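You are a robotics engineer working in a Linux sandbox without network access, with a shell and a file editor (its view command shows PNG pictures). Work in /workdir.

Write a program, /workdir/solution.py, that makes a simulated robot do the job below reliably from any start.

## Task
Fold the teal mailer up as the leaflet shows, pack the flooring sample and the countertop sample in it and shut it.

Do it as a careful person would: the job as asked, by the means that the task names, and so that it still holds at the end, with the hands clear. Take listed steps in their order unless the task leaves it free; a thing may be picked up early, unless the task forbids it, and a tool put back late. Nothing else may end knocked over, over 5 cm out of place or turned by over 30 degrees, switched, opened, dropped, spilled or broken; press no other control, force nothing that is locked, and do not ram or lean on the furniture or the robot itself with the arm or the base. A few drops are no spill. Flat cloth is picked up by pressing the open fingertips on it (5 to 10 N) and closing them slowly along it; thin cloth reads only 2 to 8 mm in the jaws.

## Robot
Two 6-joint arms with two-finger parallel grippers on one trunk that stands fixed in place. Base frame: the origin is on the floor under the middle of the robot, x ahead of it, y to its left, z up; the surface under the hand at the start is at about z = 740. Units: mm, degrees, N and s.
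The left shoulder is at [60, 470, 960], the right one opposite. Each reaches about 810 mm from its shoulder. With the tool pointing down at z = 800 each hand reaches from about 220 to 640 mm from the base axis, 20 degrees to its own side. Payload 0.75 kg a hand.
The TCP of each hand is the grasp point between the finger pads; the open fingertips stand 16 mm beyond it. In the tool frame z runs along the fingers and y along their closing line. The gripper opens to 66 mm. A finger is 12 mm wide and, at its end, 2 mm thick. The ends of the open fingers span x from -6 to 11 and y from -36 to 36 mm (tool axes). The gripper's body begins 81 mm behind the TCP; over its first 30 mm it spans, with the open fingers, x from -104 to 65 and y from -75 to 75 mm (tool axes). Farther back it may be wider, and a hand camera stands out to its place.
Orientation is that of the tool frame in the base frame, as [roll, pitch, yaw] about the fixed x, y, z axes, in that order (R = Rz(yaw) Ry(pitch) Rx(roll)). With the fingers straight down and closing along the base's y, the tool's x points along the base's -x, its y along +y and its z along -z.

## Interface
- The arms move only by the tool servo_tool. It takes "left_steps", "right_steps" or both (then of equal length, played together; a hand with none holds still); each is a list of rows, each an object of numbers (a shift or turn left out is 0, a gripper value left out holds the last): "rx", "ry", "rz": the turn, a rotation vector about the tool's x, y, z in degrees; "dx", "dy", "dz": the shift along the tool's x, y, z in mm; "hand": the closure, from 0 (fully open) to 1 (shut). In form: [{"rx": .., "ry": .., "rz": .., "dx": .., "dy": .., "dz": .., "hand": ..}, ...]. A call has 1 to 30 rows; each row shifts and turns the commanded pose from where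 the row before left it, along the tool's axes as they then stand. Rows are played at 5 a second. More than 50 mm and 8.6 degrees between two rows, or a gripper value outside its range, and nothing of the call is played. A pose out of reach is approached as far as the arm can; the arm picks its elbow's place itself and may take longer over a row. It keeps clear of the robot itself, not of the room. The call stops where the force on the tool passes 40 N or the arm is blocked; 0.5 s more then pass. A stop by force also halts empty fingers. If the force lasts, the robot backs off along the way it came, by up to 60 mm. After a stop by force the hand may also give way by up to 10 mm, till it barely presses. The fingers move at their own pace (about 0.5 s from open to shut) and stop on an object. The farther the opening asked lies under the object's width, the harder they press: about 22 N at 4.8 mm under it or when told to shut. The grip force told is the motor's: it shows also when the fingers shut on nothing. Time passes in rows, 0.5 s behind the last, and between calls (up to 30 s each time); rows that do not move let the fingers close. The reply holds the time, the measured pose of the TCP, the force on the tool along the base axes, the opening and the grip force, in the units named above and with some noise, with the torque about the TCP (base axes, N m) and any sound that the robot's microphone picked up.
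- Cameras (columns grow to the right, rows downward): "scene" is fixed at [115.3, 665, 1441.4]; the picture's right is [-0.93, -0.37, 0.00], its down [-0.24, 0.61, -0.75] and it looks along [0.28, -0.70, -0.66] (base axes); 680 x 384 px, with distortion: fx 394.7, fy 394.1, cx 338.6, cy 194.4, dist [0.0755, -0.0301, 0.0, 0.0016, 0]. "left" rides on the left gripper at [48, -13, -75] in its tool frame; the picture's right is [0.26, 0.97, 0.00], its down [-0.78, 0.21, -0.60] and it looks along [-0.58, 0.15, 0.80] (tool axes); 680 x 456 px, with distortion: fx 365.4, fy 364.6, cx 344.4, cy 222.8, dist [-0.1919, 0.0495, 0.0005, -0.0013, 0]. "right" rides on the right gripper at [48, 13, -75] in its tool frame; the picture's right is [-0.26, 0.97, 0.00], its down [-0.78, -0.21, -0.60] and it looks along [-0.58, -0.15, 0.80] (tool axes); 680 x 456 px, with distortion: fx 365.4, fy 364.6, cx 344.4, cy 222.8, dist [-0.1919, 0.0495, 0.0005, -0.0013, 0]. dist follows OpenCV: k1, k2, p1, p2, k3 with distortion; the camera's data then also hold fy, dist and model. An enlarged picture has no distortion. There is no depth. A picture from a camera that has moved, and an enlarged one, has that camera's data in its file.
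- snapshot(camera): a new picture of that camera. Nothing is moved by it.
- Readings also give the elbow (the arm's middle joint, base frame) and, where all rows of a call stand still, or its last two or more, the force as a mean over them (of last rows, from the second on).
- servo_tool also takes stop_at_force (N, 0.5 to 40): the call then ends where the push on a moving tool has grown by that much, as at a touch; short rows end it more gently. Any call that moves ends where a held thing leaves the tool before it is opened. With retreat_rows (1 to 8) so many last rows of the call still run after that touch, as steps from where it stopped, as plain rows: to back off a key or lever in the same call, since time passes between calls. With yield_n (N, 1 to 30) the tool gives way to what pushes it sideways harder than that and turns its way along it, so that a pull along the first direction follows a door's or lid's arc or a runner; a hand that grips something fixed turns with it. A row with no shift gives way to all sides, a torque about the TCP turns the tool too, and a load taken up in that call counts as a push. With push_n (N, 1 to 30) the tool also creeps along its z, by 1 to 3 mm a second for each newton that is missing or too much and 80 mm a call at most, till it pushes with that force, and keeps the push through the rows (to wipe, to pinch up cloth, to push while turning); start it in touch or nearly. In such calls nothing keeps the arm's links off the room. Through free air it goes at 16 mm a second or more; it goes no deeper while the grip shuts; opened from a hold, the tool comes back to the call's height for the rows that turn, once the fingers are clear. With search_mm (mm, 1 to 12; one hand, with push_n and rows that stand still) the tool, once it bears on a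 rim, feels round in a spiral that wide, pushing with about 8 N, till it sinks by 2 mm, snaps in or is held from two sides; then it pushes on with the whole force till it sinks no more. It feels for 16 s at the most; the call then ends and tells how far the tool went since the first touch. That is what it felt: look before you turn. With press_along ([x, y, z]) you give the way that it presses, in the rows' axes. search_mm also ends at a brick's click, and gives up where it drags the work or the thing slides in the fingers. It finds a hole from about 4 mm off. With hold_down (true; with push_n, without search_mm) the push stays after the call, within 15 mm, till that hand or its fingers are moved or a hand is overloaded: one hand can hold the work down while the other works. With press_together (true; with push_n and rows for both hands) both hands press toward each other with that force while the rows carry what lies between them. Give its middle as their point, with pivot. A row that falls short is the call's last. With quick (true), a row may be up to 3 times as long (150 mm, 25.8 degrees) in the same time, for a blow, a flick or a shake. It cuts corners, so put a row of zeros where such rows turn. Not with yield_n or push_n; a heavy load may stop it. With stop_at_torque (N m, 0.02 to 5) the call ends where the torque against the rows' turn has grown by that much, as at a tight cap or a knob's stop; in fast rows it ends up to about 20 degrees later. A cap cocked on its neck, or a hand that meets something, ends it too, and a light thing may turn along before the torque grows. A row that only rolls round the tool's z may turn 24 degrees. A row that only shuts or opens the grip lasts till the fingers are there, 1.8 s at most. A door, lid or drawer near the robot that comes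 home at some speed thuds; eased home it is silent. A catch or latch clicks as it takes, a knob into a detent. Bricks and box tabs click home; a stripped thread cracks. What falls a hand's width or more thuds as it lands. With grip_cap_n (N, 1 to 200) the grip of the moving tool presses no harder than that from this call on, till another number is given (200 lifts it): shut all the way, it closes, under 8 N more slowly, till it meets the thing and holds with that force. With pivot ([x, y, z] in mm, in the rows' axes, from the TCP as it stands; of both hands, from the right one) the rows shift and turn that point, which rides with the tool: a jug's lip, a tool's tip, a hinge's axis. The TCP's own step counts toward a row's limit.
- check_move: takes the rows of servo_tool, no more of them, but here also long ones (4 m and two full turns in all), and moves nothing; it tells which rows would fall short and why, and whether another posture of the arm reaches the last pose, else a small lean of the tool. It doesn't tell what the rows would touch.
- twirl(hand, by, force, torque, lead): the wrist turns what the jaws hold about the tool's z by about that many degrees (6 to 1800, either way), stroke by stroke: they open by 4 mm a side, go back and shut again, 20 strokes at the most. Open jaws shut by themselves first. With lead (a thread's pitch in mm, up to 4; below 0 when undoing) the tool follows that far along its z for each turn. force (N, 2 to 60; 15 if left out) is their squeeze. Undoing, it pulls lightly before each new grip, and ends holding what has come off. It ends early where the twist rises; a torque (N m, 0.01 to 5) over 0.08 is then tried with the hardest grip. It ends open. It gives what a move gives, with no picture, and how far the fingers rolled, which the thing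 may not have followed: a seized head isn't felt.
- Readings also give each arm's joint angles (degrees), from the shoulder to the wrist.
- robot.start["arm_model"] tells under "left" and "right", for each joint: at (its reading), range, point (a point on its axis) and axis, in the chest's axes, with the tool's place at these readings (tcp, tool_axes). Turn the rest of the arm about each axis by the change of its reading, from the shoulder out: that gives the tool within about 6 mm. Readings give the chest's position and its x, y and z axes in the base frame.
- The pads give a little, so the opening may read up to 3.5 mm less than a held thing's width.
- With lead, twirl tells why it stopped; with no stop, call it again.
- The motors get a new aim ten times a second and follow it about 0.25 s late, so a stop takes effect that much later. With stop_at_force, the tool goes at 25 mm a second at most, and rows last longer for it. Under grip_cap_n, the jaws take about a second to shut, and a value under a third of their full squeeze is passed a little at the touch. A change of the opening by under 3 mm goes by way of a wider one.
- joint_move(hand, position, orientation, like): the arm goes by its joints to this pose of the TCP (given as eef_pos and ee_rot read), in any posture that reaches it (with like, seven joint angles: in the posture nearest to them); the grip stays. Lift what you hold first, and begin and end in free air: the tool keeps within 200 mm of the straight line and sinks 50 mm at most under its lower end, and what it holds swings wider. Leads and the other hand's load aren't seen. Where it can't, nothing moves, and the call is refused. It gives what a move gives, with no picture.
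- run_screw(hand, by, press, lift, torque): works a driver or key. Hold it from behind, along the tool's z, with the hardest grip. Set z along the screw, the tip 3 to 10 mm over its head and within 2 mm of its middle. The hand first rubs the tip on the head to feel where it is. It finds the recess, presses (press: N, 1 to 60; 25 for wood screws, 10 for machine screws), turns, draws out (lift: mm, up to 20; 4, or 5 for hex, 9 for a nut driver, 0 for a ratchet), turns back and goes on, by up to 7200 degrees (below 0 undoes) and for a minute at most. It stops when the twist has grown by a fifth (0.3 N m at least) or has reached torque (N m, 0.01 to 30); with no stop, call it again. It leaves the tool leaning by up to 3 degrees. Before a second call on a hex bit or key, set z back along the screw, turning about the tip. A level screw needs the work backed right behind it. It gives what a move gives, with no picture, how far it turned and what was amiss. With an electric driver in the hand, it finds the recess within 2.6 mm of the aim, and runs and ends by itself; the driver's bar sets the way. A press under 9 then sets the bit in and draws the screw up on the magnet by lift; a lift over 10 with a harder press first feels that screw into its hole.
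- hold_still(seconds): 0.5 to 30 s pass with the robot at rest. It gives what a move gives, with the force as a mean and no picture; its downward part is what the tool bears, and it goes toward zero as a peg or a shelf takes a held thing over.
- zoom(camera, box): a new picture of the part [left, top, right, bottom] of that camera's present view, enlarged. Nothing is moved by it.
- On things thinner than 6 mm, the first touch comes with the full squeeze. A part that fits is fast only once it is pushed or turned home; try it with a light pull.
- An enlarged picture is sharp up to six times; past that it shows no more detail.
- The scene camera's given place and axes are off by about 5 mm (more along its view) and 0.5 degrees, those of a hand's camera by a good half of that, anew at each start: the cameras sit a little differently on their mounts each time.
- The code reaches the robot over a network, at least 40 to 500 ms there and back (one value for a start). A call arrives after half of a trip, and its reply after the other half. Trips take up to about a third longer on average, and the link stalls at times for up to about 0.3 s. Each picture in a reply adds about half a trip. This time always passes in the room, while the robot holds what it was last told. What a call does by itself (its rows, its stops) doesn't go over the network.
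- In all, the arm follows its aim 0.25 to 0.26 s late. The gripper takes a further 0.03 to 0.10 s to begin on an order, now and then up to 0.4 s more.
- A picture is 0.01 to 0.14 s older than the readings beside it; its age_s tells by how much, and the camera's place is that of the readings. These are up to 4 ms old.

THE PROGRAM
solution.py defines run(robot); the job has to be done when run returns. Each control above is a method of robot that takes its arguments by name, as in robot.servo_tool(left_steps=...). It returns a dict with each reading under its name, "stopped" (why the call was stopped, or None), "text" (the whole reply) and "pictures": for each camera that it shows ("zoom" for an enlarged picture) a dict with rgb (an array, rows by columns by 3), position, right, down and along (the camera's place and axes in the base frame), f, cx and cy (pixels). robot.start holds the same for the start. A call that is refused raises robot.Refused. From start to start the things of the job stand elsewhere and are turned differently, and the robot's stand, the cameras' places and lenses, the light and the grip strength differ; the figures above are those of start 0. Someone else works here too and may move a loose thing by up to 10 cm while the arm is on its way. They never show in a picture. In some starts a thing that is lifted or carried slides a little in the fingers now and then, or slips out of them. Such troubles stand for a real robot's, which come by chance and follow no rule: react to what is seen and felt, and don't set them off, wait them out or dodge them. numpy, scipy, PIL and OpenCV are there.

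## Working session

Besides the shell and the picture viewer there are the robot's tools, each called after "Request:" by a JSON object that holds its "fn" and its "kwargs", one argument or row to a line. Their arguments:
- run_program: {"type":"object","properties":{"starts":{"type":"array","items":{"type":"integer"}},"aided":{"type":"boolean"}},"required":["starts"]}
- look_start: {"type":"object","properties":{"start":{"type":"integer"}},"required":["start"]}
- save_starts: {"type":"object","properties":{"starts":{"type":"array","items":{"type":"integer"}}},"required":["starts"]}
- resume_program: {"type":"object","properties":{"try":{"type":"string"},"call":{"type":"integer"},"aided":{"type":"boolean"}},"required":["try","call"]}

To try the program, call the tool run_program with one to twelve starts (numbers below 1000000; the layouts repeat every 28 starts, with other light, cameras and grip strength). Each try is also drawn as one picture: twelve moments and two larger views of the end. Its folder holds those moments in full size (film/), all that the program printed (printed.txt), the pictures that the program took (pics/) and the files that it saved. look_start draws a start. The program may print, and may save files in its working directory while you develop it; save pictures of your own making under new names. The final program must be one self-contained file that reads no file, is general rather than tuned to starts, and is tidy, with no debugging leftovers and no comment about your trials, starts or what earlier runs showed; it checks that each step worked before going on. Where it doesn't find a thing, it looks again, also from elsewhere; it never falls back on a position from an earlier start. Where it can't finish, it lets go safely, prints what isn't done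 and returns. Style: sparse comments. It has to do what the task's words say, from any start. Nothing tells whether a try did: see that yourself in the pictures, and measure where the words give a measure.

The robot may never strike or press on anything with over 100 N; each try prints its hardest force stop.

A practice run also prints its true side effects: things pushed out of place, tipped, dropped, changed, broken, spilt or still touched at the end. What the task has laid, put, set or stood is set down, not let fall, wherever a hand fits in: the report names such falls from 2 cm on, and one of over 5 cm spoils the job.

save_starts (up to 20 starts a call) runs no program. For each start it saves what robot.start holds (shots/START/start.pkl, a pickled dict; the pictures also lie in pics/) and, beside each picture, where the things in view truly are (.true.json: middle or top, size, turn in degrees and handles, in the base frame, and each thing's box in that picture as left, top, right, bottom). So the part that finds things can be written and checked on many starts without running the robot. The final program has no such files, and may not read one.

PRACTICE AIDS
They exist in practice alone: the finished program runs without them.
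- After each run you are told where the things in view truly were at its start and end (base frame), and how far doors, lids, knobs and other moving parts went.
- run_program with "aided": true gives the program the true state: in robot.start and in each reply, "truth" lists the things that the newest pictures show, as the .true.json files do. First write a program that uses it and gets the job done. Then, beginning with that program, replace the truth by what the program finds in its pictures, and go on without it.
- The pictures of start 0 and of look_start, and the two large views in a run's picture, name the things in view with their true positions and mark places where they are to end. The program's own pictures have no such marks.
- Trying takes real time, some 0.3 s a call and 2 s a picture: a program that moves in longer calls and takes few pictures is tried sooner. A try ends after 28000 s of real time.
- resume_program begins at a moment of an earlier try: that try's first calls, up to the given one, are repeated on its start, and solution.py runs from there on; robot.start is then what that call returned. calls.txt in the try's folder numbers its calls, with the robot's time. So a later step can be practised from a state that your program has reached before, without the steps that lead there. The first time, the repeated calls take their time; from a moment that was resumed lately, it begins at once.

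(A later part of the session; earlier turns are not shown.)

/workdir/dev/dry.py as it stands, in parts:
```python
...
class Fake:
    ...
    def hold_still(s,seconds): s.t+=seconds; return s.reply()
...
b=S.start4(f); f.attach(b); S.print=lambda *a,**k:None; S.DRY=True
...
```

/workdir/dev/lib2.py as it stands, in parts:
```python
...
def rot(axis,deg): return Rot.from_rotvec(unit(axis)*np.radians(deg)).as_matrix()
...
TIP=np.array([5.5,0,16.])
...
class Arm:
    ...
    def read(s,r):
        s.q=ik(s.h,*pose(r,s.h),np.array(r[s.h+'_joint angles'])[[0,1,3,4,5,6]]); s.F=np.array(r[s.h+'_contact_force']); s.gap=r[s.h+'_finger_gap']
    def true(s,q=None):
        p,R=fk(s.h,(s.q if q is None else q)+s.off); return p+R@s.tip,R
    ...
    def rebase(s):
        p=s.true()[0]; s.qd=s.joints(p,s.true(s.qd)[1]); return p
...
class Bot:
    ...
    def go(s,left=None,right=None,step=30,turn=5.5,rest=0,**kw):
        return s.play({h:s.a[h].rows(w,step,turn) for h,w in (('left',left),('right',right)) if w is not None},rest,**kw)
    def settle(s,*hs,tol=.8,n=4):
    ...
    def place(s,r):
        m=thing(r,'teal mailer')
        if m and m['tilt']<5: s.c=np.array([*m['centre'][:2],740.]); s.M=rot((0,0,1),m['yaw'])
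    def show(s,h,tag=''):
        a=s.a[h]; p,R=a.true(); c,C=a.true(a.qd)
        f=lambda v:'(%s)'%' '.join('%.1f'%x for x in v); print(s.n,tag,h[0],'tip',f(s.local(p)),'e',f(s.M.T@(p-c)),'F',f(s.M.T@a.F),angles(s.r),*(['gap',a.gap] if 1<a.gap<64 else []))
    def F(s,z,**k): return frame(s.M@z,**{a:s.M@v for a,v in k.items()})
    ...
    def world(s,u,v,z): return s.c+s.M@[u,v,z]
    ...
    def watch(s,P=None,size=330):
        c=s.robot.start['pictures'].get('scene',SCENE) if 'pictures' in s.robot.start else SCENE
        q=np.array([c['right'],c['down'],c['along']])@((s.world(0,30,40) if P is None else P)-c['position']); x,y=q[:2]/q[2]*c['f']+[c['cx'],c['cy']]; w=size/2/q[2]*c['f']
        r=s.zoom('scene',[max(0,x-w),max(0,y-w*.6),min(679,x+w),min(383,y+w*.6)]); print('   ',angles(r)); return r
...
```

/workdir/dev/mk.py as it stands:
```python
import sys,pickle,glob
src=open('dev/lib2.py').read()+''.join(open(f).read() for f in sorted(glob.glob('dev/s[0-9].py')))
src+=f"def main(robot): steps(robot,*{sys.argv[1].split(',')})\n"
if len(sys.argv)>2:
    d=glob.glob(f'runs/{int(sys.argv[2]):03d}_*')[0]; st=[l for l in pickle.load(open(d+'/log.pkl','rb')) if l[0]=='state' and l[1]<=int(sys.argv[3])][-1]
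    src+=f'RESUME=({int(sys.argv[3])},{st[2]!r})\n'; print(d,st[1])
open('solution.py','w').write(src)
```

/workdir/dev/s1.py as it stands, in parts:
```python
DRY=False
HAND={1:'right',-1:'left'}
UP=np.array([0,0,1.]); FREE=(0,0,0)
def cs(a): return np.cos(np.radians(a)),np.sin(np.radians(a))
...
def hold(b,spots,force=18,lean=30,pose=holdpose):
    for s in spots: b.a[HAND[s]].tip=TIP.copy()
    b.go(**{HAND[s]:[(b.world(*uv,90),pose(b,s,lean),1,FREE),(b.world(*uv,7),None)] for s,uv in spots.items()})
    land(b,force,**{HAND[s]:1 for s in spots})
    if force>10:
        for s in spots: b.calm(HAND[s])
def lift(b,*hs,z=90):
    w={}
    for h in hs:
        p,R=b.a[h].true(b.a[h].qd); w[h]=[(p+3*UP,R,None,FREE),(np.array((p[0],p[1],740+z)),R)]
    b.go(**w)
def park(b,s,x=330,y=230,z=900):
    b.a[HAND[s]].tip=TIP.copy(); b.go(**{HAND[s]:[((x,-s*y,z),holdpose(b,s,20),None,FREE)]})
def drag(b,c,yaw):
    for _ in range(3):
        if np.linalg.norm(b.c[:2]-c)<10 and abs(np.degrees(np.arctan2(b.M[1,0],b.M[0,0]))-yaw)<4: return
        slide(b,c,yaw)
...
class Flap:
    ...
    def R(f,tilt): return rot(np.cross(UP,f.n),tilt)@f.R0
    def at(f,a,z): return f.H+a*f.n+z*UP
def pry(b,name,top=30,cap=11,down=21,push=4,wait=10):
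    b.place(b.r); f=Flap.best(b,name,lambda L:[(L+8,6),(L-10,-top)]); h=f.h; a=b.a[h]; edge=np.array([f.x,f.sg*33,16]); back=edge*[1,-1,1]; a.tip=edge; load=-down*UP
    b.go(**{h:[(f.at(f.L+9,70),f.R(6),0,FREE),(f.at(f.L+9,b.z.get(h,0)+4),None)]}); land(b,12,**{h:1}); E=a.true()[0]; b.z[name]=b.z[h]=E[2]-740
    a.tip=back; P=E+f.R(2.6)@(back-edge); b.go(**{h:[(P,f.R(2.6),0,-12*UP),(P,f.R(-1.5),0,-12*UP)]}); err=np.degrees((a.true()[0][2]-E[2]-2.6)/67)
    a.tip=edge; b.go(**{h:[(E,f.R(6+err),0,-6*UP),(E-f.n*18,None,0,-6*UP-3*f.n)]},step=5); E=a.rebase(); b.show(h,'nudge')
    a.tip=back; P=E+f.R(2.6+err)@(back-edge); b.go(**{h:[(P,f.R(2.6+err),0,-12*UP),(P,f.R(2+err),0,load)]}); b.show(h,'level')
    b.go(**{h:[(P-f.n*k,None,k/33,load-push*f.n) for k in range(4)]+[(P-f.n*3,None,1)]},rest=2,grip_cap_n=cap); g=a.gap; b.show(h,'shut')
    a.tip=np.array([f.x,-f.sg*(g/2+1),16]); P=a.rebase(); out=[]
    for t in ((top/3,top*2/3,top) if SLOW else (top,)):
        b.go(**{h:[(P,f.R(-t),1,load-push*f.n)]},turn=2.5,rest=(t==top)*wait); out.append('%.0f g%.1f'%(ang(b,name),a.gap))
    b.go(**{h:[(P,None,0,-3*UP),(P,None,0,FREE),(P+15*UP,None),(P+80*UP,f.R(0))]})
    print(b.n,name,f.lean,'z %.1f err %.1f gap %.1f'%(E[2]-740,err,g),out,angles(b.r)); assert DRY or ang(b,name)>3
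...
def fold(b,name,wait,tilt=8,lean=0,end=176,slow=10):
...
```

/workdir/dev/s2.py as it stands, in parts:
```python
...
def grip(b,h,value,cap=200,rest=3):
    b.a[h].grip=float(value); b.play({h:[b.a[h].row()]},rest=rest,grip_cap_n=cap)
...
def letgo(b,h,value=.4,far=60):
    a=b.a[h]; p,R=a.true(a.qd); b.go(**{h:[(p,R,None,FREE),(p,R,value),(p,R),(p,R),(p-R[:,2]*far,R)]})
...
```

Request:
{"fn": "resume_program", "kwargs": {
  "try": "runs/032_start4",
  "call": 155,
  "aided": true
}}

```text
start 4: the program ran to its end; ended at 510 s after 75 calls; force stops 0; side effects: none; picture: runs/044_start4/film.png
truly, at the start (base frame, mm): teal mailer middle [339.0, 38.0, 741.0], turned -89.0 degrees; flooring sample middle [428.0, -337.0, 748.0], turned 99.0 degrees; teal mailer inside top [343.0, 38.0, 743.0], turned -89.0 degrees; countertop sample middle [332.0, 350.0, 748.0], turned 54.0 degrees; teal mailer left back ear middle [425.0, 155.0, 741.0], turned to 0.0 degrees (shut 90.0, open 0.0); teal mailer left wall top middle [337.0, 200.0, 741.0], turned to 0.0 degrees (shut 90.0, open 0.0); teal mailer left inner wall middle [336.0, 235.0, 741.0], turned to 0.0 degrees (shut 90.0, open 0.0); teal mailer left outer wall middle [337.0, 164.0, 741.0], turned to -0.0 degrees (shut 90.0, open 0.0); teal mailer left lid wing middle [514.0, 147.0, 741.0], turned to 0.0 degrees (shut 90.0, open 0.0); teal mailer right wall top middle [341.0, -124.0, 741.0], turned to 0.0 degrees (shut 90.0, open 0.0); teal mailer back wall middle [428.0, 40.0, 741.0], turned to -0.0 degrees (shut 90.0, open 0.0); teal mailer right outer wall middle [341.0, -88.0, 741.0], turned to -0.0 degrees (shut 90.0, open 0.0); teal mailer right inner wall middle [342.0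, -159.0, 741.0], turned to 0.0 degrees (shut 90.0, open 0.0); teal mailer left front ear middle [250.0, 152.0, 741.0], turned to -0.0 degrees (shut 90.0, open 0.0); teal mailer lid middle [515.0, 41.0, 741.0], turned to -0.0 degrees (shut 90.0, open 0.0); teal mailer right front ear middle [253.0, -78.0, 741.0], turned to -0.0 degrees (shut 90.0, open 0.0)
truly, at the end (base frame, mm): teal mailer middle [359.0, -5.0, 742.0], turned -91.0 degrees; flooring sample middle [428.0, -337.0, 748.0], turned 99.0 degrees; teal mailer inside top [363.0, -5.0, 743.0], turned -91.0 degrees; countertop sample middle [332.0, 350.0, 748.0], turned 54.0 degrees; teal mailer right front ear middle [322.0, -89.0, 775.0], turned to 100.2 degrees (shut 90.0, open 0.0); teal mailer left front ear middle [326.0, 81.0, 775.0], turned to 100.8 degrees (shut 90.0, open 0.0); teal mailer front wall middle [299.0, -3.0, 774.0], turned to 84.0 degrees (shut 90.0, open 0.0); teal mailer left outer wall middle [362.0, 121.0, 742.0], turned to 0.0 degrees (shut 90.0, open 0.0); teal mailer right outer wall middle [357.0, -131.0, 742.0], turned to 0.2 degrees (shut 90.0, open 0.0); teal mailer left wall top middle [362.0, 157.0, 742.0], turned to 0.5 degrees (shut 90.0, open 0.0); teal mailer right wall top middle [356.0, -166.0, 742.0], turned to 0.3 degrees (shut 90.0, open 0.0); teal mailer left inner wall middle [363.0, 192.0, 742.0], turned to -0.1 degrees (shut 90.0, open 0.0); teal mailer left back ear middle [448.0, 79.0, 766.0], turned to 101.2 degrees (shut 90.0, open 0.0); teal mailer right inner wall middle [355.0, -202.0, 742.0], turned to -0.1 degrees (shut 90.0, open 0.0); teal mailer right back ear middle [445.0, -91.0, 766.0], turned to 101.2 degrees (shut 90.0, open 0.0); teal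 mailer back wall middle [448.0, -6.0, 742.0], turned to -0.0 degrees (shut 90.0, open 0.0)
truly, parts that move: teal mailer left back ear turns from 90 (shut) to 0 (open) degrees: 0 at the start, 0 to 101.6 on the way, 101.2 at the end; teal mailer left wall top turns from 90 (shut) to 0 (open) degrees: 0 at the start, 0 to 0.6 on the way, 0.5 at the end; teal mailer left inner wall turns from 90 (shut) to 0 (open) degrees: 0 at the start, -0.1 to 0 on the way, -0.1 at the end; teal mailer left outer wall turns from 90 (shut) to 0 (open) degrees: -0 at the start, -0 to 0.3 on the way, 0 at the end; teal mailer left lid wing turns from 90 (shut) to 0 (open) degrees: 0 at the start, 0 to 103.5 on the way, 103 at the end; teal mailer right wall top turns from 90 (shut) to 0 (open) degrees: 0 at the start, 0 to 0.4 on the way, 0.3 at the end; teal mailer back wall turns from 90 (shut) to 0 (open) degrees: -0 at the start, -0.1 to -0 on the way, -0 at the end; teal mailer right outer wall turns from 90 (shut) to 0 (open) degrees: -0 at the start, -0 to 0.3 on the way, 0.2 at the end
 (-0.2 -0.8 -0.8) F (4.9 -11.9 21.1) M360,13,742/-66/0 lbe=102 llwg=103 rbe=102
168 front wall 5 z -3.1 err -0.1 gap 64.8 ['10 g64.4', '17 g63.6', '25 g62.6'] M363,15,742/-67/0 fw=8 lbe=102 llwg=103 rbe=102
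== foldF from call 168
179 flat r tip (59.0 -11.2 27.8) e (4.0 2.5 -2.1) F (4.6 -14.5 10.6) M375,11,741/-63/0 fw=139 lbe=102 lfe=-8 llwg=103 rbe=102 rfe=-8
181 front wall 15 flat 139 142 M375,11,741/-62/0 fw=84 lbe=102 llwg=103 rbe=101
== drag3 from call 182
190 drag M367,-4,742/-80/0 fw=83 lbe=101 llwg=103 lwt=1 rbe=101
198 drag M358,-4,742/-86/0 fw=83 lbe=101 llwg=103 lwt=1 rbe=101
205 drag M353,-1,742/-89/0 lbe=101 llwg=103 lwt=1 rbe=101 rlwg=103
== earR from call 205
209 wall l tip (-41.6 -58.2 42.0) e (-0.0 -0.6 0.2) F (-0.8 -3.4 9.1) M357,-2,742/-89/0 fw=83 lbe=101 lwt=1 rbe=101 rlwg=103 gap 1.8
211 ear r tip (110.9 -48.1 25.7) e (-1.6 2.5 0.9) F (7.2 -4.3 1.6) M358,-1,742/-89/0 fw=84 lbe=101 lwt=1 rbe=101 rfe=60 rlwg=103 gap 36.9
212 ear r tip (76.9 -48.4 26.9) e (-4.0 -1.3 2.2) F (8.1 -4.8 2.3) M358,-1,742/-89/0 fw=84 lbe=101 rbe=101 rfe=114 rlwg=103 gap 44.1
213 ear r tip (63.2 -51.8 24.6) e (0.1 0.9 -0.1) F (7.4 -3.9 2.7) M358,-1,742/-89/0 fw=84 lbe=101 rbe=101 rfe=141 rlwg=103 gap 34.3
214 pinch r tip (55.9 -56.5 24.4) e (0.9 1.0 -0.4) F (-3.4 3.7 -0.7) M357,-1,742/-89/0 fw=84 lbe=101 rbe=101 rfe=172 rlwg=103 gap 6.5
215 done r tip (93.3 -45.7 94.4) e (0.3 0.8 -0.3) F (1.4 0.3 -5.7) M357,-1,742/-89/0 fw=84 lbe=101 llwg=103 rbe=101 rfe=100 gap 43.9
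    M357,-1,742/-89/0 fw=84 lbe=101 rbe=101 rfe=100 rlwg=103
== earL from call 217
222 wall r tip (38.1 -61.9 38.8) e (0.9 -1.5 -0.6) F (0.2 0.1 6.6) M356,-2,742/-89/0 fw=84 lbe=101 rbe=101 rfe=100 rlwg=103 gap 2.3
224 ear l tip (-109.4 -46.0 28.9) e (3.1 4.6 1.2) F (-6.9 -4.5 0.6) M359,-4,742/-91/0 fw=85 lbe=101 lfe=64 llwg=103 rbe=101 rfe=100 gap 37.2
225 ear l tip (-76.7 -46.1 29.6) e (4.2 1.0 1.9) F (-7.9 -3.7 2.3) M359,-4,741/-91/0 fw=85 lbe=101 lfe=122 llwg=103 rbe=101 rfe=100 gap 43.2
226 ear l tip (-62.6 -49.6 27.2) e (0.5 3.1 -0.5) F (-7.1 -2.7 1.6) M359,-4,742/-91/0 fw=84 lbe=101 lfe=148 llwg=103 rbe=101 rfe=100 gap 32.2
227 pinch l tip (-59.3 -51.3 26.7) e (-4.3 6.2 -1.1) F (-2.4 3.1 1.3) M359,-5,742/-91/0 fw=85 lbe=101 lfe=172 llwg=103 rbe=101 rfe=100 gap 6.6
228 done l tip (-91.9 -44.0 98.9) e (1.1 2.5 1.2) F (-0.3 -0.2 -4.1) M359,-5,742/-91/0 fw=84 lbe=101 lfe=101 rbe=101 rfe=100 rlwg=103 gap 44.2
    M359,-5,742/-91/0 fw=84 lbe=101 lfe=101 llwg=103 rbe=101 rfe=100
== end 230
real 287
```

```bash
cd /workdir
tail -3 runs/044_start4/calls.txt; ls runs/044_start4/pics runs/044_start4/film
```

```text
228 507.3 s servo_tool
229 509.6 s servo_tool
230 509.8 s zoom
runs/044_start4/film:
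00_339s.png
01_362s.png
02_362s.png
03_387s.png
04_413s.png
05_413s.png
06_436s.png
07_436s.png
08_461s.png
09_486s.png
10_486s.png
11_510s.png

runs/044_start4/pics:
257_zoom.json
257_zoom.png
271_zoom.json
271_zoom.png
```

View /workdir/runs/044_start4/film.png

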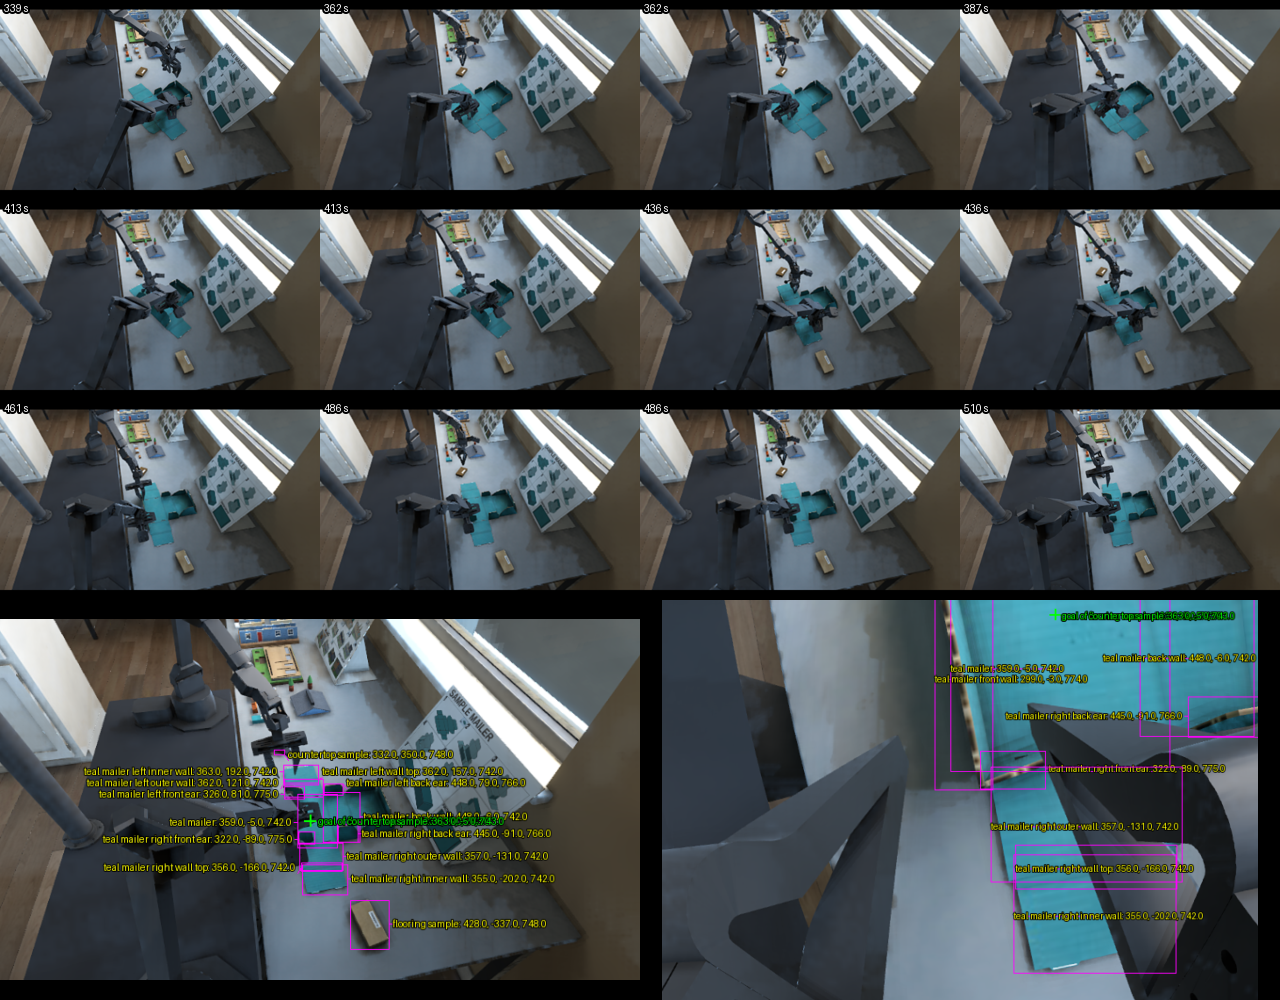

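```bash
cd /workdir
cat > dev/s3.py <<'E'
def s_dragA(b): b.place(b.r); drag(b,(305,0),-90)
def s_dragB(b): b.place(b.r); drag(b,(378,0),-90)
def s_backR(b): park(b,-1); pry(b,'right back ear',cap=8); b.place(b.r); hold(b,{-1:(-30,40)},20); fold(b,'right back ear',6); lift(b,'left')
def s_backL(b): park(b,1); pry(b,'left back ear',cap=8); b.place(b.r); hold(b,{1:(30,40)},20); fold(b,'left back ear',6); lift(b,'right')
def along(b,lean,tilt=0,m=1):
    c,k=cs(lean); return rot(b.M[:,1],tilt)@b.F((0,k,-c),x=(0,-m,0))
def earpoint(b,s,t,a,d,u=88):
    c,k=cs(t); return b.world(s*u,56.6+a*c-d*k,b.z[HAND[s]]+1.5+a*k+d*c)
def s_raise1(b):
    b.place(b.r); park(b,1); s=-1; h=HAND[s]; a=b.a[h]; a.tip=TIP.copy(); at=lambda t:earpoint(b,s,t,12,36,86); R=lambda w:along(b,w,0,-1)
    b.go(**{h:[(at(0)+70*UP,R(-15),.55,FREE),(at(0),None)]}); b.settle(h); grip(b,h,1); b.show(h,'pinch')
    for ts in ((5,10,15,20),(25,30,35,40),(45,50,55,60),(65,70,75,80)):
        b.go(**{h:[(at(t)-b.M[:,1]*min(t,30)*.4,R(min(t-15,25)),1,b.M@[0,-4,-11]) for t in ts]},step=2.5,turn=2.5); b.show(h,'raise')
    b.n+=1; b.r=b.robot.hold_still(seconds=5); b.watch()
    b.go(**{h:[(at(t)-b.M[:,1]*12,R(t-35),1,-3*UP) for t in (60,45)]}); letgo(b,h,.55); b.show(h,'off')
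E
python3 - <<'E'
s=open('dev/s1.py').read()
s=s.replace("; b.show(h,'nudge')","").replace("; b.show(h,'level')","").replace("; b.show(h,'shut')","")
open('dev/s1.py','w').write(s)
E
python3 dev/mk.py dragA,backR,backL,raise1 && python3 dev/dry.py dragA,backR,backL,raise1,dragB,pryF,foldF,earR,earL
```

```text
dragA calls 0 8 5s 
backR calls 8 34 31s hands=5@31 rlim2=11@21
backL calls 34 60 31s hands=5@57 llim2=10@47
raise1 calls 60 72 25s lplate=-5@68
dragB calls 72 81 11s 
pryF calls 81 95 17s rplate=12@89
foldF calls 95 110 34s rplate=18@105 hands=19@96
earR calls 110 122 18s 
earL calls 122 135 22s 
```

```bash
cd /workdir && python3 - <<'E'
s=open('dev/s3.py').read()
s=s.replace("(-30,40)","(-50,10)").replace("(30,40)","(50,10)").replace("(378,0)","(384,0)")
s=s.replace("R(min(t-15,25))","R(min(t-20,10))").replace("R(-15)","R(-20)").replace("(65,70,75,80)","(65,70)").replace("R(t-35),1,-3*UP) for t in (60,45)","R(t-45),1,-3*UP) for t in (55,40)")
open('dev/s3.py','w').write(s)
E
python3 dev/mk.py dragA,backR,backL,raise1 && python3 dev/dry.py dragA,backR,backL,raise1,dragB,pryF,foldF,earR,earL
```

```text
dragA calls 0 8 5s 
backR calls 8 34 31s hands=21@33 rlim2=11@21
backL calls 34 60 31s hands=21@59 llim2=10@47
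raise1 calls 60 72 23s lplate=17@68
dragB calls 72 81 11s 
pryF calls 81 95 17s rplate=18@89
foldF calls 95 110 34s hands=19@96
earR calls 110 122 18s 
earL calls 122 135 22s 
```

Request:
{"fn": "run_program", "kwargs": {
  "starts": [4],
  "aided": true
}}

```text
start 4: the program ran to its end; ended at 154 s after 72 calls; force stops 0; side effects: none; picture: runs/045_start4/film.png
truly, at the start (base frame, mm): teal mailer middle [339.0, 38.0, 741.0], turned -89.0 degrees; flooring sample middle [428.0, -337.0, 748.0], turned 99.0 degrees; teal mailer inside top [343.0, 38.0, 743.0], turned -89.0 degrees; countertop sample middle [332.0, 350.0, 748.0], turned 54.0 degrees; teal mailer left back ear middle [425.0, 155.0, 741.0], turned to 0.0 degrees (shut 90.0, open 0.0); teal mailer left wall top middle [337.0, 200.0, 741.0], turned to 0.0 degrees (shut 90.0, open 0.0); teal mailer left inner wall middle [336.0, 235.0, 741.0], turned to 0.0 degrees (shut 90.0, open 0.0); teal mailer left outer wall middle [337.0, 164.0, 741.0], turned to -0.0 degrees (shut 90.0, open 0.0); teal mailer left lid wing middle [514.0, 147.0, 741.0], turned to 0.0 degrees (shut 90.0, open 0.0); teal mailer right wall top middle [341.0, -124.0, 741.0], turned to 0.0 degrees (shut 90.0, open 0.0); teal mailer back wall middle [428.0, 40.0, 741.0], turned to -0.0 degrees (shut 90.0, open 0.0); teal mailer right outer wall middle [341.0, -88.0, 741.0], turned to -0.0 degrees (shut 90.0, open 0.0); teal mailer right inner wall middle [342.0, -159.0, 741.0], turned to 0.0 degrees (shut 90.0, open 0.0); teal mailer left front ear middle [250.0, 152.0, 741.0], turned to -0.0 degrees (shut 90.0, open 0.0); teal mailer lid middle [515.0, 41.0, 741.0], turned to -0.0 degrees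 (shut 90.0, open 0.0); teal mailer right front ear middle [253.0, -78.0, 741.0], turned to -0.0 degrees (shut 90.0, open 0.0)
truly, at the end (base frame, mm): teal mailer middle [313.0, -1.0, 761.0], turned -90.0 degrees; flooring sample middle [428.0, -337.0, 748.0], turned 99.0 degrees; countertop sample middle [332.0, 350.0, 748.0], turned 54.0 degrees; teal mailer left back ear middle [398.0, 88.0, 767.0], turned to 89.7 degrees (shut 90.0, open 0.0); teal mailer left outer wall middle [314.0, 125.0, 761.0], turned to 0.1 degrees (shut 90.0, open 0.0); teal mailer left wall top middle [314.0, 161.0, 761.0], turned to 0.5 degrees (shut 90.0, open 0.0); teal mailer left front ear middle [232.0, 115.0, 792.0], turned to 0.2 degrees (shut 90.0, open 0.0); teal mailer left inner wall middle [315.0, 196.0, 762.0], turned to -0.0 degrees (shut 90.0, open 0.0); teal mailer back wall middle [399.0, -2.0, 742.0], turned to 19.8 degrees (shut 90.0, open 0.0); teal mailer right inner wall middle [312.0, -198.0, 761.0], turned to -0.0 degrees (shut 90.0, open 0.0); teal mailer front wall middle [230.0, 0.0, 792.0], turned to 1.2 degrees (shut 90.0, open 0.0); teal mailer right wall top middle [312.0, -163.0, 761.0], turned to 0.2 degrees (shut 90.0, open 0.0); teal mailer left lid wing middle [487.0, 104.0, 742.0], turned to 0.2 degrees (shut 90.0, open 0.0); teal mailer right outer wall middle [312.0, -127.0, 761.0], turned to -0.0 degrees (shut 90.0, open 0.0); teal mailer lid middle [486.0, -2.0, 742.0], turned to 0.1 degrees (shut 90.0, open 0.0); teal mailer right back ear middle [397.0, -86.0, 766.0], turned to 102.0 degrees (shut 90.0, open 0.0)
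truly, parts that move: teal mailer left back ear turns from 90 (shut) to 0 (open) degrees: 0 at the start, 0 to 172 on the way, 89.7 at the end; teal mailer left wall top turns from 90 (shut) to 0 (open) degrees: 0 at the start, 0 to 0.6 on the way, 0.5 at the end; teal mailer left inner wall turns from 90 (shut) to 0 (open) degrees: 0 at the start, 0 to 0 on the way, -0 at the end; teal mailer left outer wall turns from 90 (shut) to 0 (open) degrees: -0 at the start, -0 to 0.2 on the way, 0.1 at the end; teal mailer left lid wing turns from 90 (shut) to 0 (open) degrees: 0 at the start, 0 to 0.2 on the way, 0.2 at the end; teal mailer right wall top turns from 90 (shut) to 0 (open) degrees: 0 at the start, 0 to 0.3 on the way, 0.2 at the end; teal mailer back wall turns from 90 (shut) to 0 (open) degrees: -0 at the start, -0.1 to 49.7 on the way, 19.8 at the end; teal mailer right outer wall turns from 90 (shut) to 0 (open) degrees: -0 at the start, -0 to -0 on the way, -0 at the end
== dragA from call 0
8 drag M313,4,742/-91/0 lwt=1
== backR from call 8
23 right back ear 20 z -3.3 err -0.7 gap 65.5 ['15 g64.6', '27 g63.8', '40 g62.1'] M315,18,742/-90/0 lwt=1 rbe=17
31 flat r tip (50.4 81.6 3.8) e (-1.5 -0.4 2.6) F (16.5 -12.9 14.7) M317,17,741/-89/0 lwt=1 rbe=172
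33 right back ear 5 flat 172 172 M318,17,741/-89/0 lwt=1 rbe=102
== backL from call 34
47 left back ear 15 z -0.4 err -0.3 gap 65.2 ['16 g64.8', '28 g63.5', '41 g61.8'] M320,1,742/-89/0 lbe=17 rbe=102
56 flat l tip (-50.4 83.1 7.5) e (1.5 1.1 3.0) F (-16.4 -12.4 17.8) M323,4,741/-90/0 lbe=172 rbe=102
58 left back ear 0 flat 172 172 M323,4,741/-90/0 lbe=102 rbe=102
== raise1 from call 59
64 pinch l tip (-85.8 67.9 38.2) e (0.2 -0.7 0.9) F (3.7 5.1 0.1) M322,1,742/-90/0 lbe=90 rbe=102 gap 1.9
65 raise l tip (-86.9 47.1 39.7) e (-0.9 -0.4 0.5) F (7.0 7.2 6.0) M315,1,741/-90/0 bw=20 lbe=90 rbe=102 gap 1.9
66 raise l tip (-87.5 32.1 39.0) e (-1.5 1.4 2.4) F (5.6 8.3 6.4) M307,0,741/-90/0 bw=30 lbe=90 rbe=102 gap 1.9
67 raise l tip (-86.5 26.0 38.7) e (-0.5 6.6 9.0) F (2.8 8.6 14.7) M301,-1,741/-90/0 bw=31 lbe=90 rbe=102 gap 1.9
68 raise l tip (-85.3 20.9 35.9) e (0.7 6.1 11.0) F (-2.4 3.3 24.8) M301,-1,741/-90/0 bw=38 lbe=92 rbe=102 gap 2.2
    M301,-1,741/-90/0 bw=50 lbe=91 rbe=102
72 off l tip (-84.6 36.7 96.3) e (1.4 0.8 0.0) F (-0.1 -0.4 -4.2) M313,-1,761/-90/20 bw=20 fw=1 lbe=90 gap 30.3
== end 72
real 222
```

```bash
cd /workdir
python3 - <<'E'
s=open('dev/s3.py').read()
i=s.index('def s_raise1')
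s=s[:i]+'''def swing(b,s,up,out,start,end,lean,m):
    h=HAND[s]; a=b.a[h]; a.tip=TIP.copy(); at=lambda t:earpoint(b,s,t,up,out,86); R=lambda t:along(b,np.interp(t,(start,end),lean),0,m); v=b.M[:,1]; load=b.M@[0,-4,-11]
    b.go(**{h:[(at(start)+50*UP-R(start)[:,2]*30,R(start),.55,FREE),(at(start)-R(start)[:,2]*30,None),(at(start),None)]}); b.settle(h); grip(b,h,1); b.show(h,'pinch')
    crest=np.degrees(np.arctan2(up,out)); t=max(start+10,crest+18); dz=a.true()[0][2]-at(start)[2]
    b.go(**{h:[(at(k)-v*(k-start)*.7+dz*UP,R(k),1,load) for k in np.linspace(start,t,7)[1:]]},step=2.5,turn=2.5); b.show(h,'raise')
    for _ in range(7):
        P=a.true()[0]; t=crest+np.degrees(np.arccos(min(1,(P[2]-dz-741.5-b.z[h])/np.hypot(up,out)))); t=max(t,crest+15); print('   est %.0f'%t)
        if t>end-3 or DRY and _>3: break
        a.rebase(); b.go(**{h:[(P+at(k)-at(t)-v*(k-t)*.4*(t<60),R(k),1,load) for k in np.linspace(t,min(end,t+16),5)[1:]]},step=2.5,turn=2.5,rest=2); b.show(h,'raise')
    return lambda k:(P+at(k)-at(t),R(k),1)
def s_raise1(b):
    b.place(b.r); park(b,1); at=swing(b,-1,12,36,0,76,(-20,28),1)
    b.n+=1; b.r=b.robot.hold_still(seconds=4); b.show('left','held')
    b.go(left=[(*at(t),-UP*(t-45)/3) for t in (68,60,52)],step=5); letgo(b,'left',.55); b.show('left','off')
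'''
open('dev/s3.py','w').write(s)
E
python3 dev/mk.py raise1,dragB,pryF,foldF,earR,earL 45 59 && python3 dev/dry.py raise1
```

```text
runs/045_start4 59
raise1 calls 59 69 20s lplate=15@66
```

Request:
{"fn": "resume_program", "kwargs": {
  "try": "runs/045_start4",
  "call": 59,
  "aided": true
}}

```text
start 4: the program ran to its end; ended at 160 s after 14 calls; force stops 0; side effects: mailer front is still touched; mailer left back ear is still touched; picture: runs/046_start4/film.png
truly, at the start (base frame, mm): teal mailer middle [339.0, 38.0, 741.0], turned -89.0 degrees; flooring sample middle [428.0, -337.0, 748.0], turned 99.0 degrees; teal mailer inside top [343.0, 38.0, 743.0], turned -89.0 degrees; countertop sample middle [332.0, 350.0, 748.0], turned 54.0 degrees; teal mailer left back ear middle [425.0, 155.0, 741.0], turned to 0.0 degrees (shut 90.0, open 0.0); teal mailer left wall top middle [337.0, 200.0, 741.0], turned to 0.0 degrees (shut 90.0, open 0.0); teal mailer left inner wall middle [336.0, 235.0, 741.0], turned to 0.0 degrees (shut 90.0, open 0.0); teal mailer left outer wall middle [337.0, 164.0, 741.0], turned to -0.0 degrees (shut 90.0, open 0.0); teal mailer left lid wing middle [514.0, 147.0, 741.0], turned to 0.0 degrees (shut 90.0, open 0.0); teal mailer right wall top middle [341.0, -124.0, 741.0], turned to 0.0 degrees (shut 90.0, open 0.0); teal mailer back wall middle [428.0, 40.0, 741.0], turned to -0.0 degrees (shut 90.0, open 0.0); teal mailer right outer wall middle [341.0, -88.0, 741.0], turned to -0.0 degrees (shut 90.0, open 0.0); teal mailer right inner wall middle [342.0, -159.0, 741.0], turned to 0.0 degrees (shut 90.0, open 0.0); teal mailer left front ear middle [250.0, 152.0, 741.0], turned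 to -0.0 degrees (shut 90.0, open 0.0); teal mailer lid middle [515.0, 41.0, 741.0], turned to -0.0 degrees (shut 90.0, open 0.0); teal mailer right front ear middle [253.0, -78.0, 741.0], turned to -0.0 degrees (shut 90.0, open 0.0)
truly, at the end (base frame, mm): teal mailer middle [205.0, 14.0, 742.0], turned -89.0 degrees; flooring sample middle [428.0, -337.0, 748.0], turned 99.0 degrees; teal mailer inside top [209.0, 15.0, 743.0], turned -89.0 degrees; countertop sample middle [332.0, 350.0, 748.0], turned 54.0 degrees; teal mailer left back ear middle [269.0, 105.0, 780.0], turned to 91.5 degrees (shut 90.0, open 0.0); teal mailer left outer wall middle [202.0, 140.0, 742.0], turned to 0.1 degrees (shut 90.0, open 0.0); teal mailer left wall top middle [201.0, 176.0, 742.0], turned to 0.4 degrees (shut 90.0, open 0.0); teal mailer back wall middle [288.0, 16.0, 761.0], turned to 37.1 degrees (shut 90.0, open 0.0); teal mailer left lid wing middle [355.0, 124.0, 814.0], turned to 0.2 degrees (shut 90.0, open 0.0); teal mailer left inner wall middle [200.0, 212.0, 742.0], turned to -0.0 degrees (shut 90.0, open 0.0); teal mailer lid middle [358.0, 18.0, 814.0], turned to -0.3 degrees (shut 90.0, open 0.0); teal mailer right back ear middle [274.0, -69.0, 780.0], turned to 101.9 degrees (shut 90.0, open 0.0); teal mailer right lid wing middle [360.0, -88.0, 814.0], turned to 0.3 degrees (shut 90.0, open 0.0); teal mailer tuck flap middle [425.0, 20.0, 864.0], turned to -0.0 degrees (shut 90.0, open 0.0); teal mailer right inner wall middle [210.0, -183.0, 742.0], turned to -0.0 degrees (shut 90.0, open 0.0); teal mailer right outer wall middle [208.0, -111.0, 742.0], turned to 0.0 degrees (shut 90.0, open 0.0)
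truly, parts that move: teal mailer left back ear turns from 90 (shut) to 0 (open) degrees: 0 at the start, 0 to 172 on the way, 91.5 at the end; teal mailer left wall top turns from 90 (shut) to 0 (open) degrees: 0 at the start, 0 to 0.5 on the way, 0.4 at the end; teal mailer left inner wall turns from 90 (shut) to 0 (open) degrees: 0 at the start, 0 to 0 on the way, -0 at the end; teal mailer left outer wall turns from 90 (shut) to 0 (open) degrees: -0 at the start, -0 to 0.2 on the way, 0.1 at the end; teal mailer left lid wing turns from 90 (shut) to 0 (open) degrees: 0 at the start, 0 to 0.2 on the way, 0.2 at the end; teal mailer right wall top turns from 90 (shut) to 0 (open) degrees: 0 at the start, 0 to 0.2 on the way, 0.2 at the end; teal mailer back wall turns from 90 (shut) to 0 (open) degrees: -0 at the start, -0 to 37.1 on the way, 37.1 at the end; teal mailer right outer wall turns from 90 (shut) to 0 (open) degrees: -0 at the start, -0 to 0.1 on the way, 0 at the end
== raise1 from call 59
63 pinch l tip (-86.9 67.9 37.4) e (-0.9 -0.7 0.1) F (8.9 10.0 -0.6) M323,4,742/-91/0 lbe=90 rbe=102 gap 2.2
64 raise l tip (-88.2 19.3 39.1) e (-2.2 -0.1 1.5) F (7.1 9.1 5.2) M290,4,741/-90/0 bw=22 lbe=90 rbe=102 gap 2.2
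   est 33
65 raise l tip (-90.2 5.2 38.3) e (-2.0 2.1 3.4) F (6.1 8.5 6.7) M282,5,741/-90/0 bw=31 lbe=90 rbe=102 gap 2.2
   est 33
66 raise l tip (-91.8 -8.5 38.3) e (-1.7 2.4 4.1) F (5.9 7.2 7.2) M268,6,741/-90/0 bw=31 lbe=89 rbe=102 gap 2.2
   est 33
67 raise l tip (-93.5 -22.6 38.4) e (-1.7 2.0 4.2) F (5.7 7.4 7.6) M254,7,741/-89/0 bw=30 lbe=89 rbe=102 gap 2.2
   est 33
68 raise l tip (-95.2 -36.6 38.4) e (-1.7 2.1 4.1) F (6.9 7.1 5.7) M240,9,741/-90/0 bw=31 lbe=89 rbe=102 gap 2.2
   est 33
69 raise l tip (-97.0 -50.2 38.3) e (-1.8 2.5 4.0) F (4.9 7.9 8.1) M226,10,741/-89/0 bw=30 lbe=89 rbe=102 gap 2.2
   est 33
70 raise l tip (-98.4 -63.9 38.2) e (-1.4 2.5 4.0) F (4.4 6.9 8.9) M212,12,741/-90/0 bw=31 lbe=89 rbe=102 gap 2.2
   est 33
71 raise l tip (-101.5 -72.5 38.3) e (-3.1 7.5 4.2) F (2.4 10.0 6.5) M205,14,741/-89/0 bw=31 lbe=89 rbe=102 gap 2.2
72 held l tip (-101.5 -72.5 38.3) e (-3.1 7.5 4.2) F (2.4 10.0 6.5) M205,14,741/-89/0 bw=31 lbe=89 rbe=102 gap 2.2
  !! None ["left hand out of reach, approached as far as the arm can: row 2 (row 2: the arm would meet the robot's body; short by 8.0 mm and 2.0 degrees)"]
FAIL AssertionError() [('steps', 271), ('s_raise1', 317), ('go', 105), ('play', 96)]
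real 64
```

```bash
cd /workdir
python3 - <<'E'
s=open('dev/s3.py').read()
i=s.index('def swing')
s=s[:i]+'''def swing(b,s,up,out,start,end,lean,m):
    h=HAND[s]; a=b.a[h]; a.tip=TIP.copy(); at=lambda t:earpoint(b,s,t,up,out,86); R=lambda t:along(b,lean+t-end,0,m)
    b.go(**{h:[(at(start)+40*UP-R(start)[:,2]*30,R(start),.55,FREE),(at(start)-R(start)[:,2]*30,None),(at(start),None)]}); b.settle(h); grip(b,h,1); b.show(h,'pinch')
    off=a.true()[0]-at(start); load=lambda t:-UP*np.interp(t,(0,60,90),(5,12,16))
    for ks in np.array_split(np.linspace(start,end,13)[1:],3):
        b.go(**{h:[(at(k)+off,R(k),1,load(k)) for k in ks]},step=2.5,turn=2.5); b.show(h,'raise')
    return lambda k:(at(k)+off,R(k),1)
def s_raise1(b):
    b.place(b.r); park(b,1); at=swing(b,-1,14,34,0,72,38,1)
    b.n+=1; b.r=b.robot.hold_still(seconds=5); b.show('left','held')
    b.go(left=[(*at(t),-UP*(t-35)/3) for t in (64,56,48)],step=5); letgo(b,'left',.55); b.show('left','off')
'''
open('dev/s3.py','w').write(s)
E
python3 dev/mk.py raise1,dragB,pryF,foldF,earR,earL 45 59 && python3 dev/dry.py raise1
```

```text
runs/045_start4 59
raise1 calls 59 68 19s lreach=-3@61 ldq=3@61 llim2=-3@61
```

```bash
cd /workdir && python3 - <<'E'
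s=open('dev/s3.py').read()
i=s.index('def s_raise1')
s=s[:i]+'''def stroke(b,start,end,lean):
    b.place(b.r); at=swing(b,-1,14,34,start,end,lean,1); rest=.65*(end-12)
    b.n+=1; b.r=b.robot.hold_still(seconds=4); b.show('left','held')
    b.go(left=[(*at(t),-UP*(t-rest)/3) for t in np.linspace(end,rest+8,4)[1:]],step=5); letgo(b,'left',.55,45); b.show('left','off')
def s_raise1(b): park(b,1); stroke(b,0,58,38); stroke(b,29,86,34)
'''
open('dev/s3.py','w').write(s)
E
python3 dev/mk.py raise1,dragB,pryF,foldF,earR,earL 45 59 && python3 dev/dry.py raise1
```

```text
runs/045_start4 59
raise1 calls 59 76 29s 
```

Request:
{"fn": "resume_program", "kwargs": {
  "try": "runs/045_start4",
  "call": 59,
  "aided": true
}}

```text
start 4: the program ran to its end; ended at 211 s after 49 calls; force stops 1, the hardest at 40 N; side effects: none; picture: runs/047_start4/film.png
truly, at the start (base frame, mm): teal mailer middle [339.0, 38.0, 741.0], turned -89.0 degrees; flooring sample middle [428.0, -337.0, 748.0], turned 99.0 degrees; teal mailer inside top [343.0, 38.0, 743.0], turned -89.0 degrees; countertop sample middle [332.0, 350.0, 748.0], turned 54.0 degrees; teal mailer left back ear middle [425.0, 155.0, 741.0], turned to 0.0 degrees (shut 90.0, open 0.0); teal mailer left wall top middle [337.0, 200.0, 741.0], turned to 0.0 degrees (shut 90.0, open 0.0); teal mailer left inner wall middle [336.0, 235.0, 741.0], turned to 0.0 degrees (shut 90.0, open 0.0); teal mailer left outer wall middle [337.0, 164.0, 741.0], turned to -0.0 degrees (shut 90.0, open 0.0); teal mailer left lid wing middle [514.0, 147.0, 741.0], turned to 0.0 degrees (shut 90.0, open 0.0); teal mailer right wall top middle [341.0, -124.0, 741.0], turned to 0.0 degrees (shut 90.0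, open 0.0); teal mailer back wall middle [428.0, 40.0, 741.0], turned to -0.0 degrees (shut 90.0, open 0.0); teal mailer right outer wall middle [341.0, -88.0, 741.0], turned to -0.0 degrees (shut 90.0, open 0.0); teal mailer right inner wall middle [342.0, -159.0, 741.0], turned to 0.0 degrees (shut 90.0, open 0.0); teal mailer left front ear middle [250.0, 152.0, 741.0], turned to -0.0 degrees (shut 90.0, open 0.0); teal mailer lid middle [515.0, 41.0, 741.0], turned to -0.0 degrees (shut 90.0, open 0.0); teal mailer right front ear middle [253.0, -78.0, 741.0], turned to -0.0 degrees (shut 90.0, open 0.0)
truly, at the end (base frame, mm): teal mailer middle [299.0, 8.0, 742.0], turned -90.0 degrees; flooring sample middle [428.0, -337.0, 748.0], turned 99.0 degrees; teal mailer inside top [303.0, 8.0, 744.0], turned -90.0 degrees; countertop sample middle [332.0, 350.0, 748.0], turned 54.0 degrees; teal mailer right back ear middle [382.0, -82.0, 771.0], turned to 90.9 degrees (shut 90.0, open 0.0); teal mailer right outer wall middle [298.0, -118.0, 742.0], turned to -0.0 degrees (shut 90.0, open 0.0); teal mailer back wall middle [387.0, 7.0, 746.0], turned to 9.3 degrees (shut 90.0, open 0.0); teal mailer right wall top middle [298.0, -154.0, 742.0], turned to 0.2 degrees (shut 90.0, open 0.0); teal mailer right front ear middle [210.0, -107.0, 743.0], turned to 0.2 degrees (shut 90.0, open 0.0); teal mailer front wall middle [210.0, 8.0, 743.0], turned to 0.0 degrees (shut 90.0, open 0.0); teal mailer right inner wall middle [297.0, -189.0, 742.0], turned to -0.0 degrees (shut 90.0, open 0.0); teal mailer left inner wall middle [300.0, 205.0, 742.0], turned to -0.1 degrees (shut 90.0, open 0.0); teal mailer left back ear middle [383.0, 97.0, 771.0], turned to 90.2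 degrees (shut 90.0, open 0.0); teal mailer left wall top middle [300.0, 170.0, 742.0], turned to 0.1 degrees (shut 90.0, open 0.0); teal mailer right lid wing middle [473.0, -100.0, 759.0], turned to 0.3 degrees (shut 90.0, open 0.0); teal mailer lid middle [474.0, 6.0, 759.0], turned to -0.6 degrees (shut 90.0, open 0.0)
truly, parts that move: teal mailer left back ear turns from 90 (shut) to 0 (open) degrees: 0 at the start, 0 to 102.2 on the way, 90.2 at the end; teal mailer left wall top turns from 90 (shut) to 0 (open) degrees: 0 at the start, 0 to 0.4 on the way, 0.1 at the end; teal mailer left inner wall turns from 90 (shut) to 0 (open) degrees: 0 at the start, -0.1 to 0 on the way, -0.1 at the end; teal mailer left outer wall turns from 90 (shut) to 0 (open) degrees: -0 at the start, -0 to 0.8 on the way, 0 at the end; teal mailer left lid wing turns from 90 (shut) to 0 (open) degrees: 0 at the start, 0 to 0.2 on the way, 0.2 at the end; teal mailer right wall top turns from 90 (shut) to 0 (open) degrees: 0 at the start, 0 to 0.2 on the way, 0.2 at the end; teal mailer back wall turns from 90 (shut) to 0 (open) degrees: -0 at the start, -0 to 27.5 on the way, 9.3 at the end; teal mailer right outer wall turns from 90 (shut) to 0 (open) degrees: -0 at the start, -0 to 0.1 on the way, -0 at the end
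== raise1 from call 59
66 pinch l tip (-84.6 74.6 38.0) e (1.4 4.0 2.7) F (1.5 1.7 0.6) M324,1,742/-90/0 lbe=90 rbe=102 gap 2.0
67 raise l tip (-87.6 62.5 39.8) e (-2.9 -0.1 -0.9) F (6.9 8.9 0.5) M322,3,742/-89/0 bw=14 lbe=90 rbe=102 gap 2.0
68 raise l tip (-88.9 51.8 39.0) e (-4.2 1.5 -0.3) F (6.5 7.3 2.9) M311,4,741/-89/0 bw=16 l=-1 lbe=90 rbe=102 gap 2.0
69 raise l tip (-88.8 44.8 39.4) e (-4.1 5.6 5.5) F (-0.1 5.0 19.1) M311,4,741/-89/0 bw=27 l=-1 lbe=91 rbe=102 gap 2.0
70 held l tip (-88.8 44.8 39.4) e (-4.1 5.6 5.5) F (-0.1 5.0 19.1) M311,4,741/-89/0 bw=28 l=-1 lbe=91 rbe=102 gap 2.0
72 off l tip (-87.4 34.3 79.4) e (-2.8 -2.6 -2.9) F (7.7 5.0 -2.7) M301,3,747/-90/5 bw=10 l=-1 lbe=90 rbe=102 gap 30.0
78 pinch l tip (-85.4 52.7 37.5) e (0.6 0.3 -0.3) F (-7.8 -8.0 2.7) M301,2,751/-91/10 bw=10 l=-1 lbe=90 rbe=102 gap 2.0
79 raise l tip (-85.8 43.0 40.4) e (-0.3 2.0 6.3) F (3.9 6.5 8.5) M300,2,742/-91/0 bw=16 l=-1 lbe=90 low=1 rbe=102 gap 2.0
80 raise l tip (-85.5 37.9 39.7) e (-0.1 6.8 12.6) F (2.6 6.4 15.1) M300,2,742/-91/0 bw=24 l=-1 lbe=91 low=1 rbe=102 gap 2.2
81 raise l tip (-85.0 38.5 36.0) e (0.4 14.5 18.8) F (-2.3 5.8 31.4) M300,2,742/-91/0 bw=25 l=-1 lbe=92 low=1 rbe=102 gap 2.4
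82 held l tip (-85.0 38.5 36.0) e (0.4 14.5 18.8) F (-2.3 5.8 31.4) M300,2,742/-90/0 bw=25 l=-1 lbe=91 low=1 rbe=102 gap 2.4
84 off l tip (-84.9 32.9 76.3) e (0.6 -0.4 -0.1) F (-0.3 -0.2 -4.6) M285,1,750/-91/9 bw=8 lbe=90 rbe=102 gap 30.0
== dragB from call 84
  !! stopped in row 4 (left hand): the force on the tool passed its limit at 40 N (the readings are from after the stop); the commanded pose is now the measured one []
93 drag M285,1,750/-91/9 bw=8 lbe=90 rbe=102
== pryF from call 93
108 front wall 0 z 3.4 err -2.4 gap 0.0 ['0 g0.0', '0 g0.0', '0 g0.0'] M299,8,742/-90/0 bw=9 l=-1 lbe=90 rbe=91
FAIL AssertionError() [('steps', 271), ('s_pryF', 267), ('pry', 240)]
real 121
```

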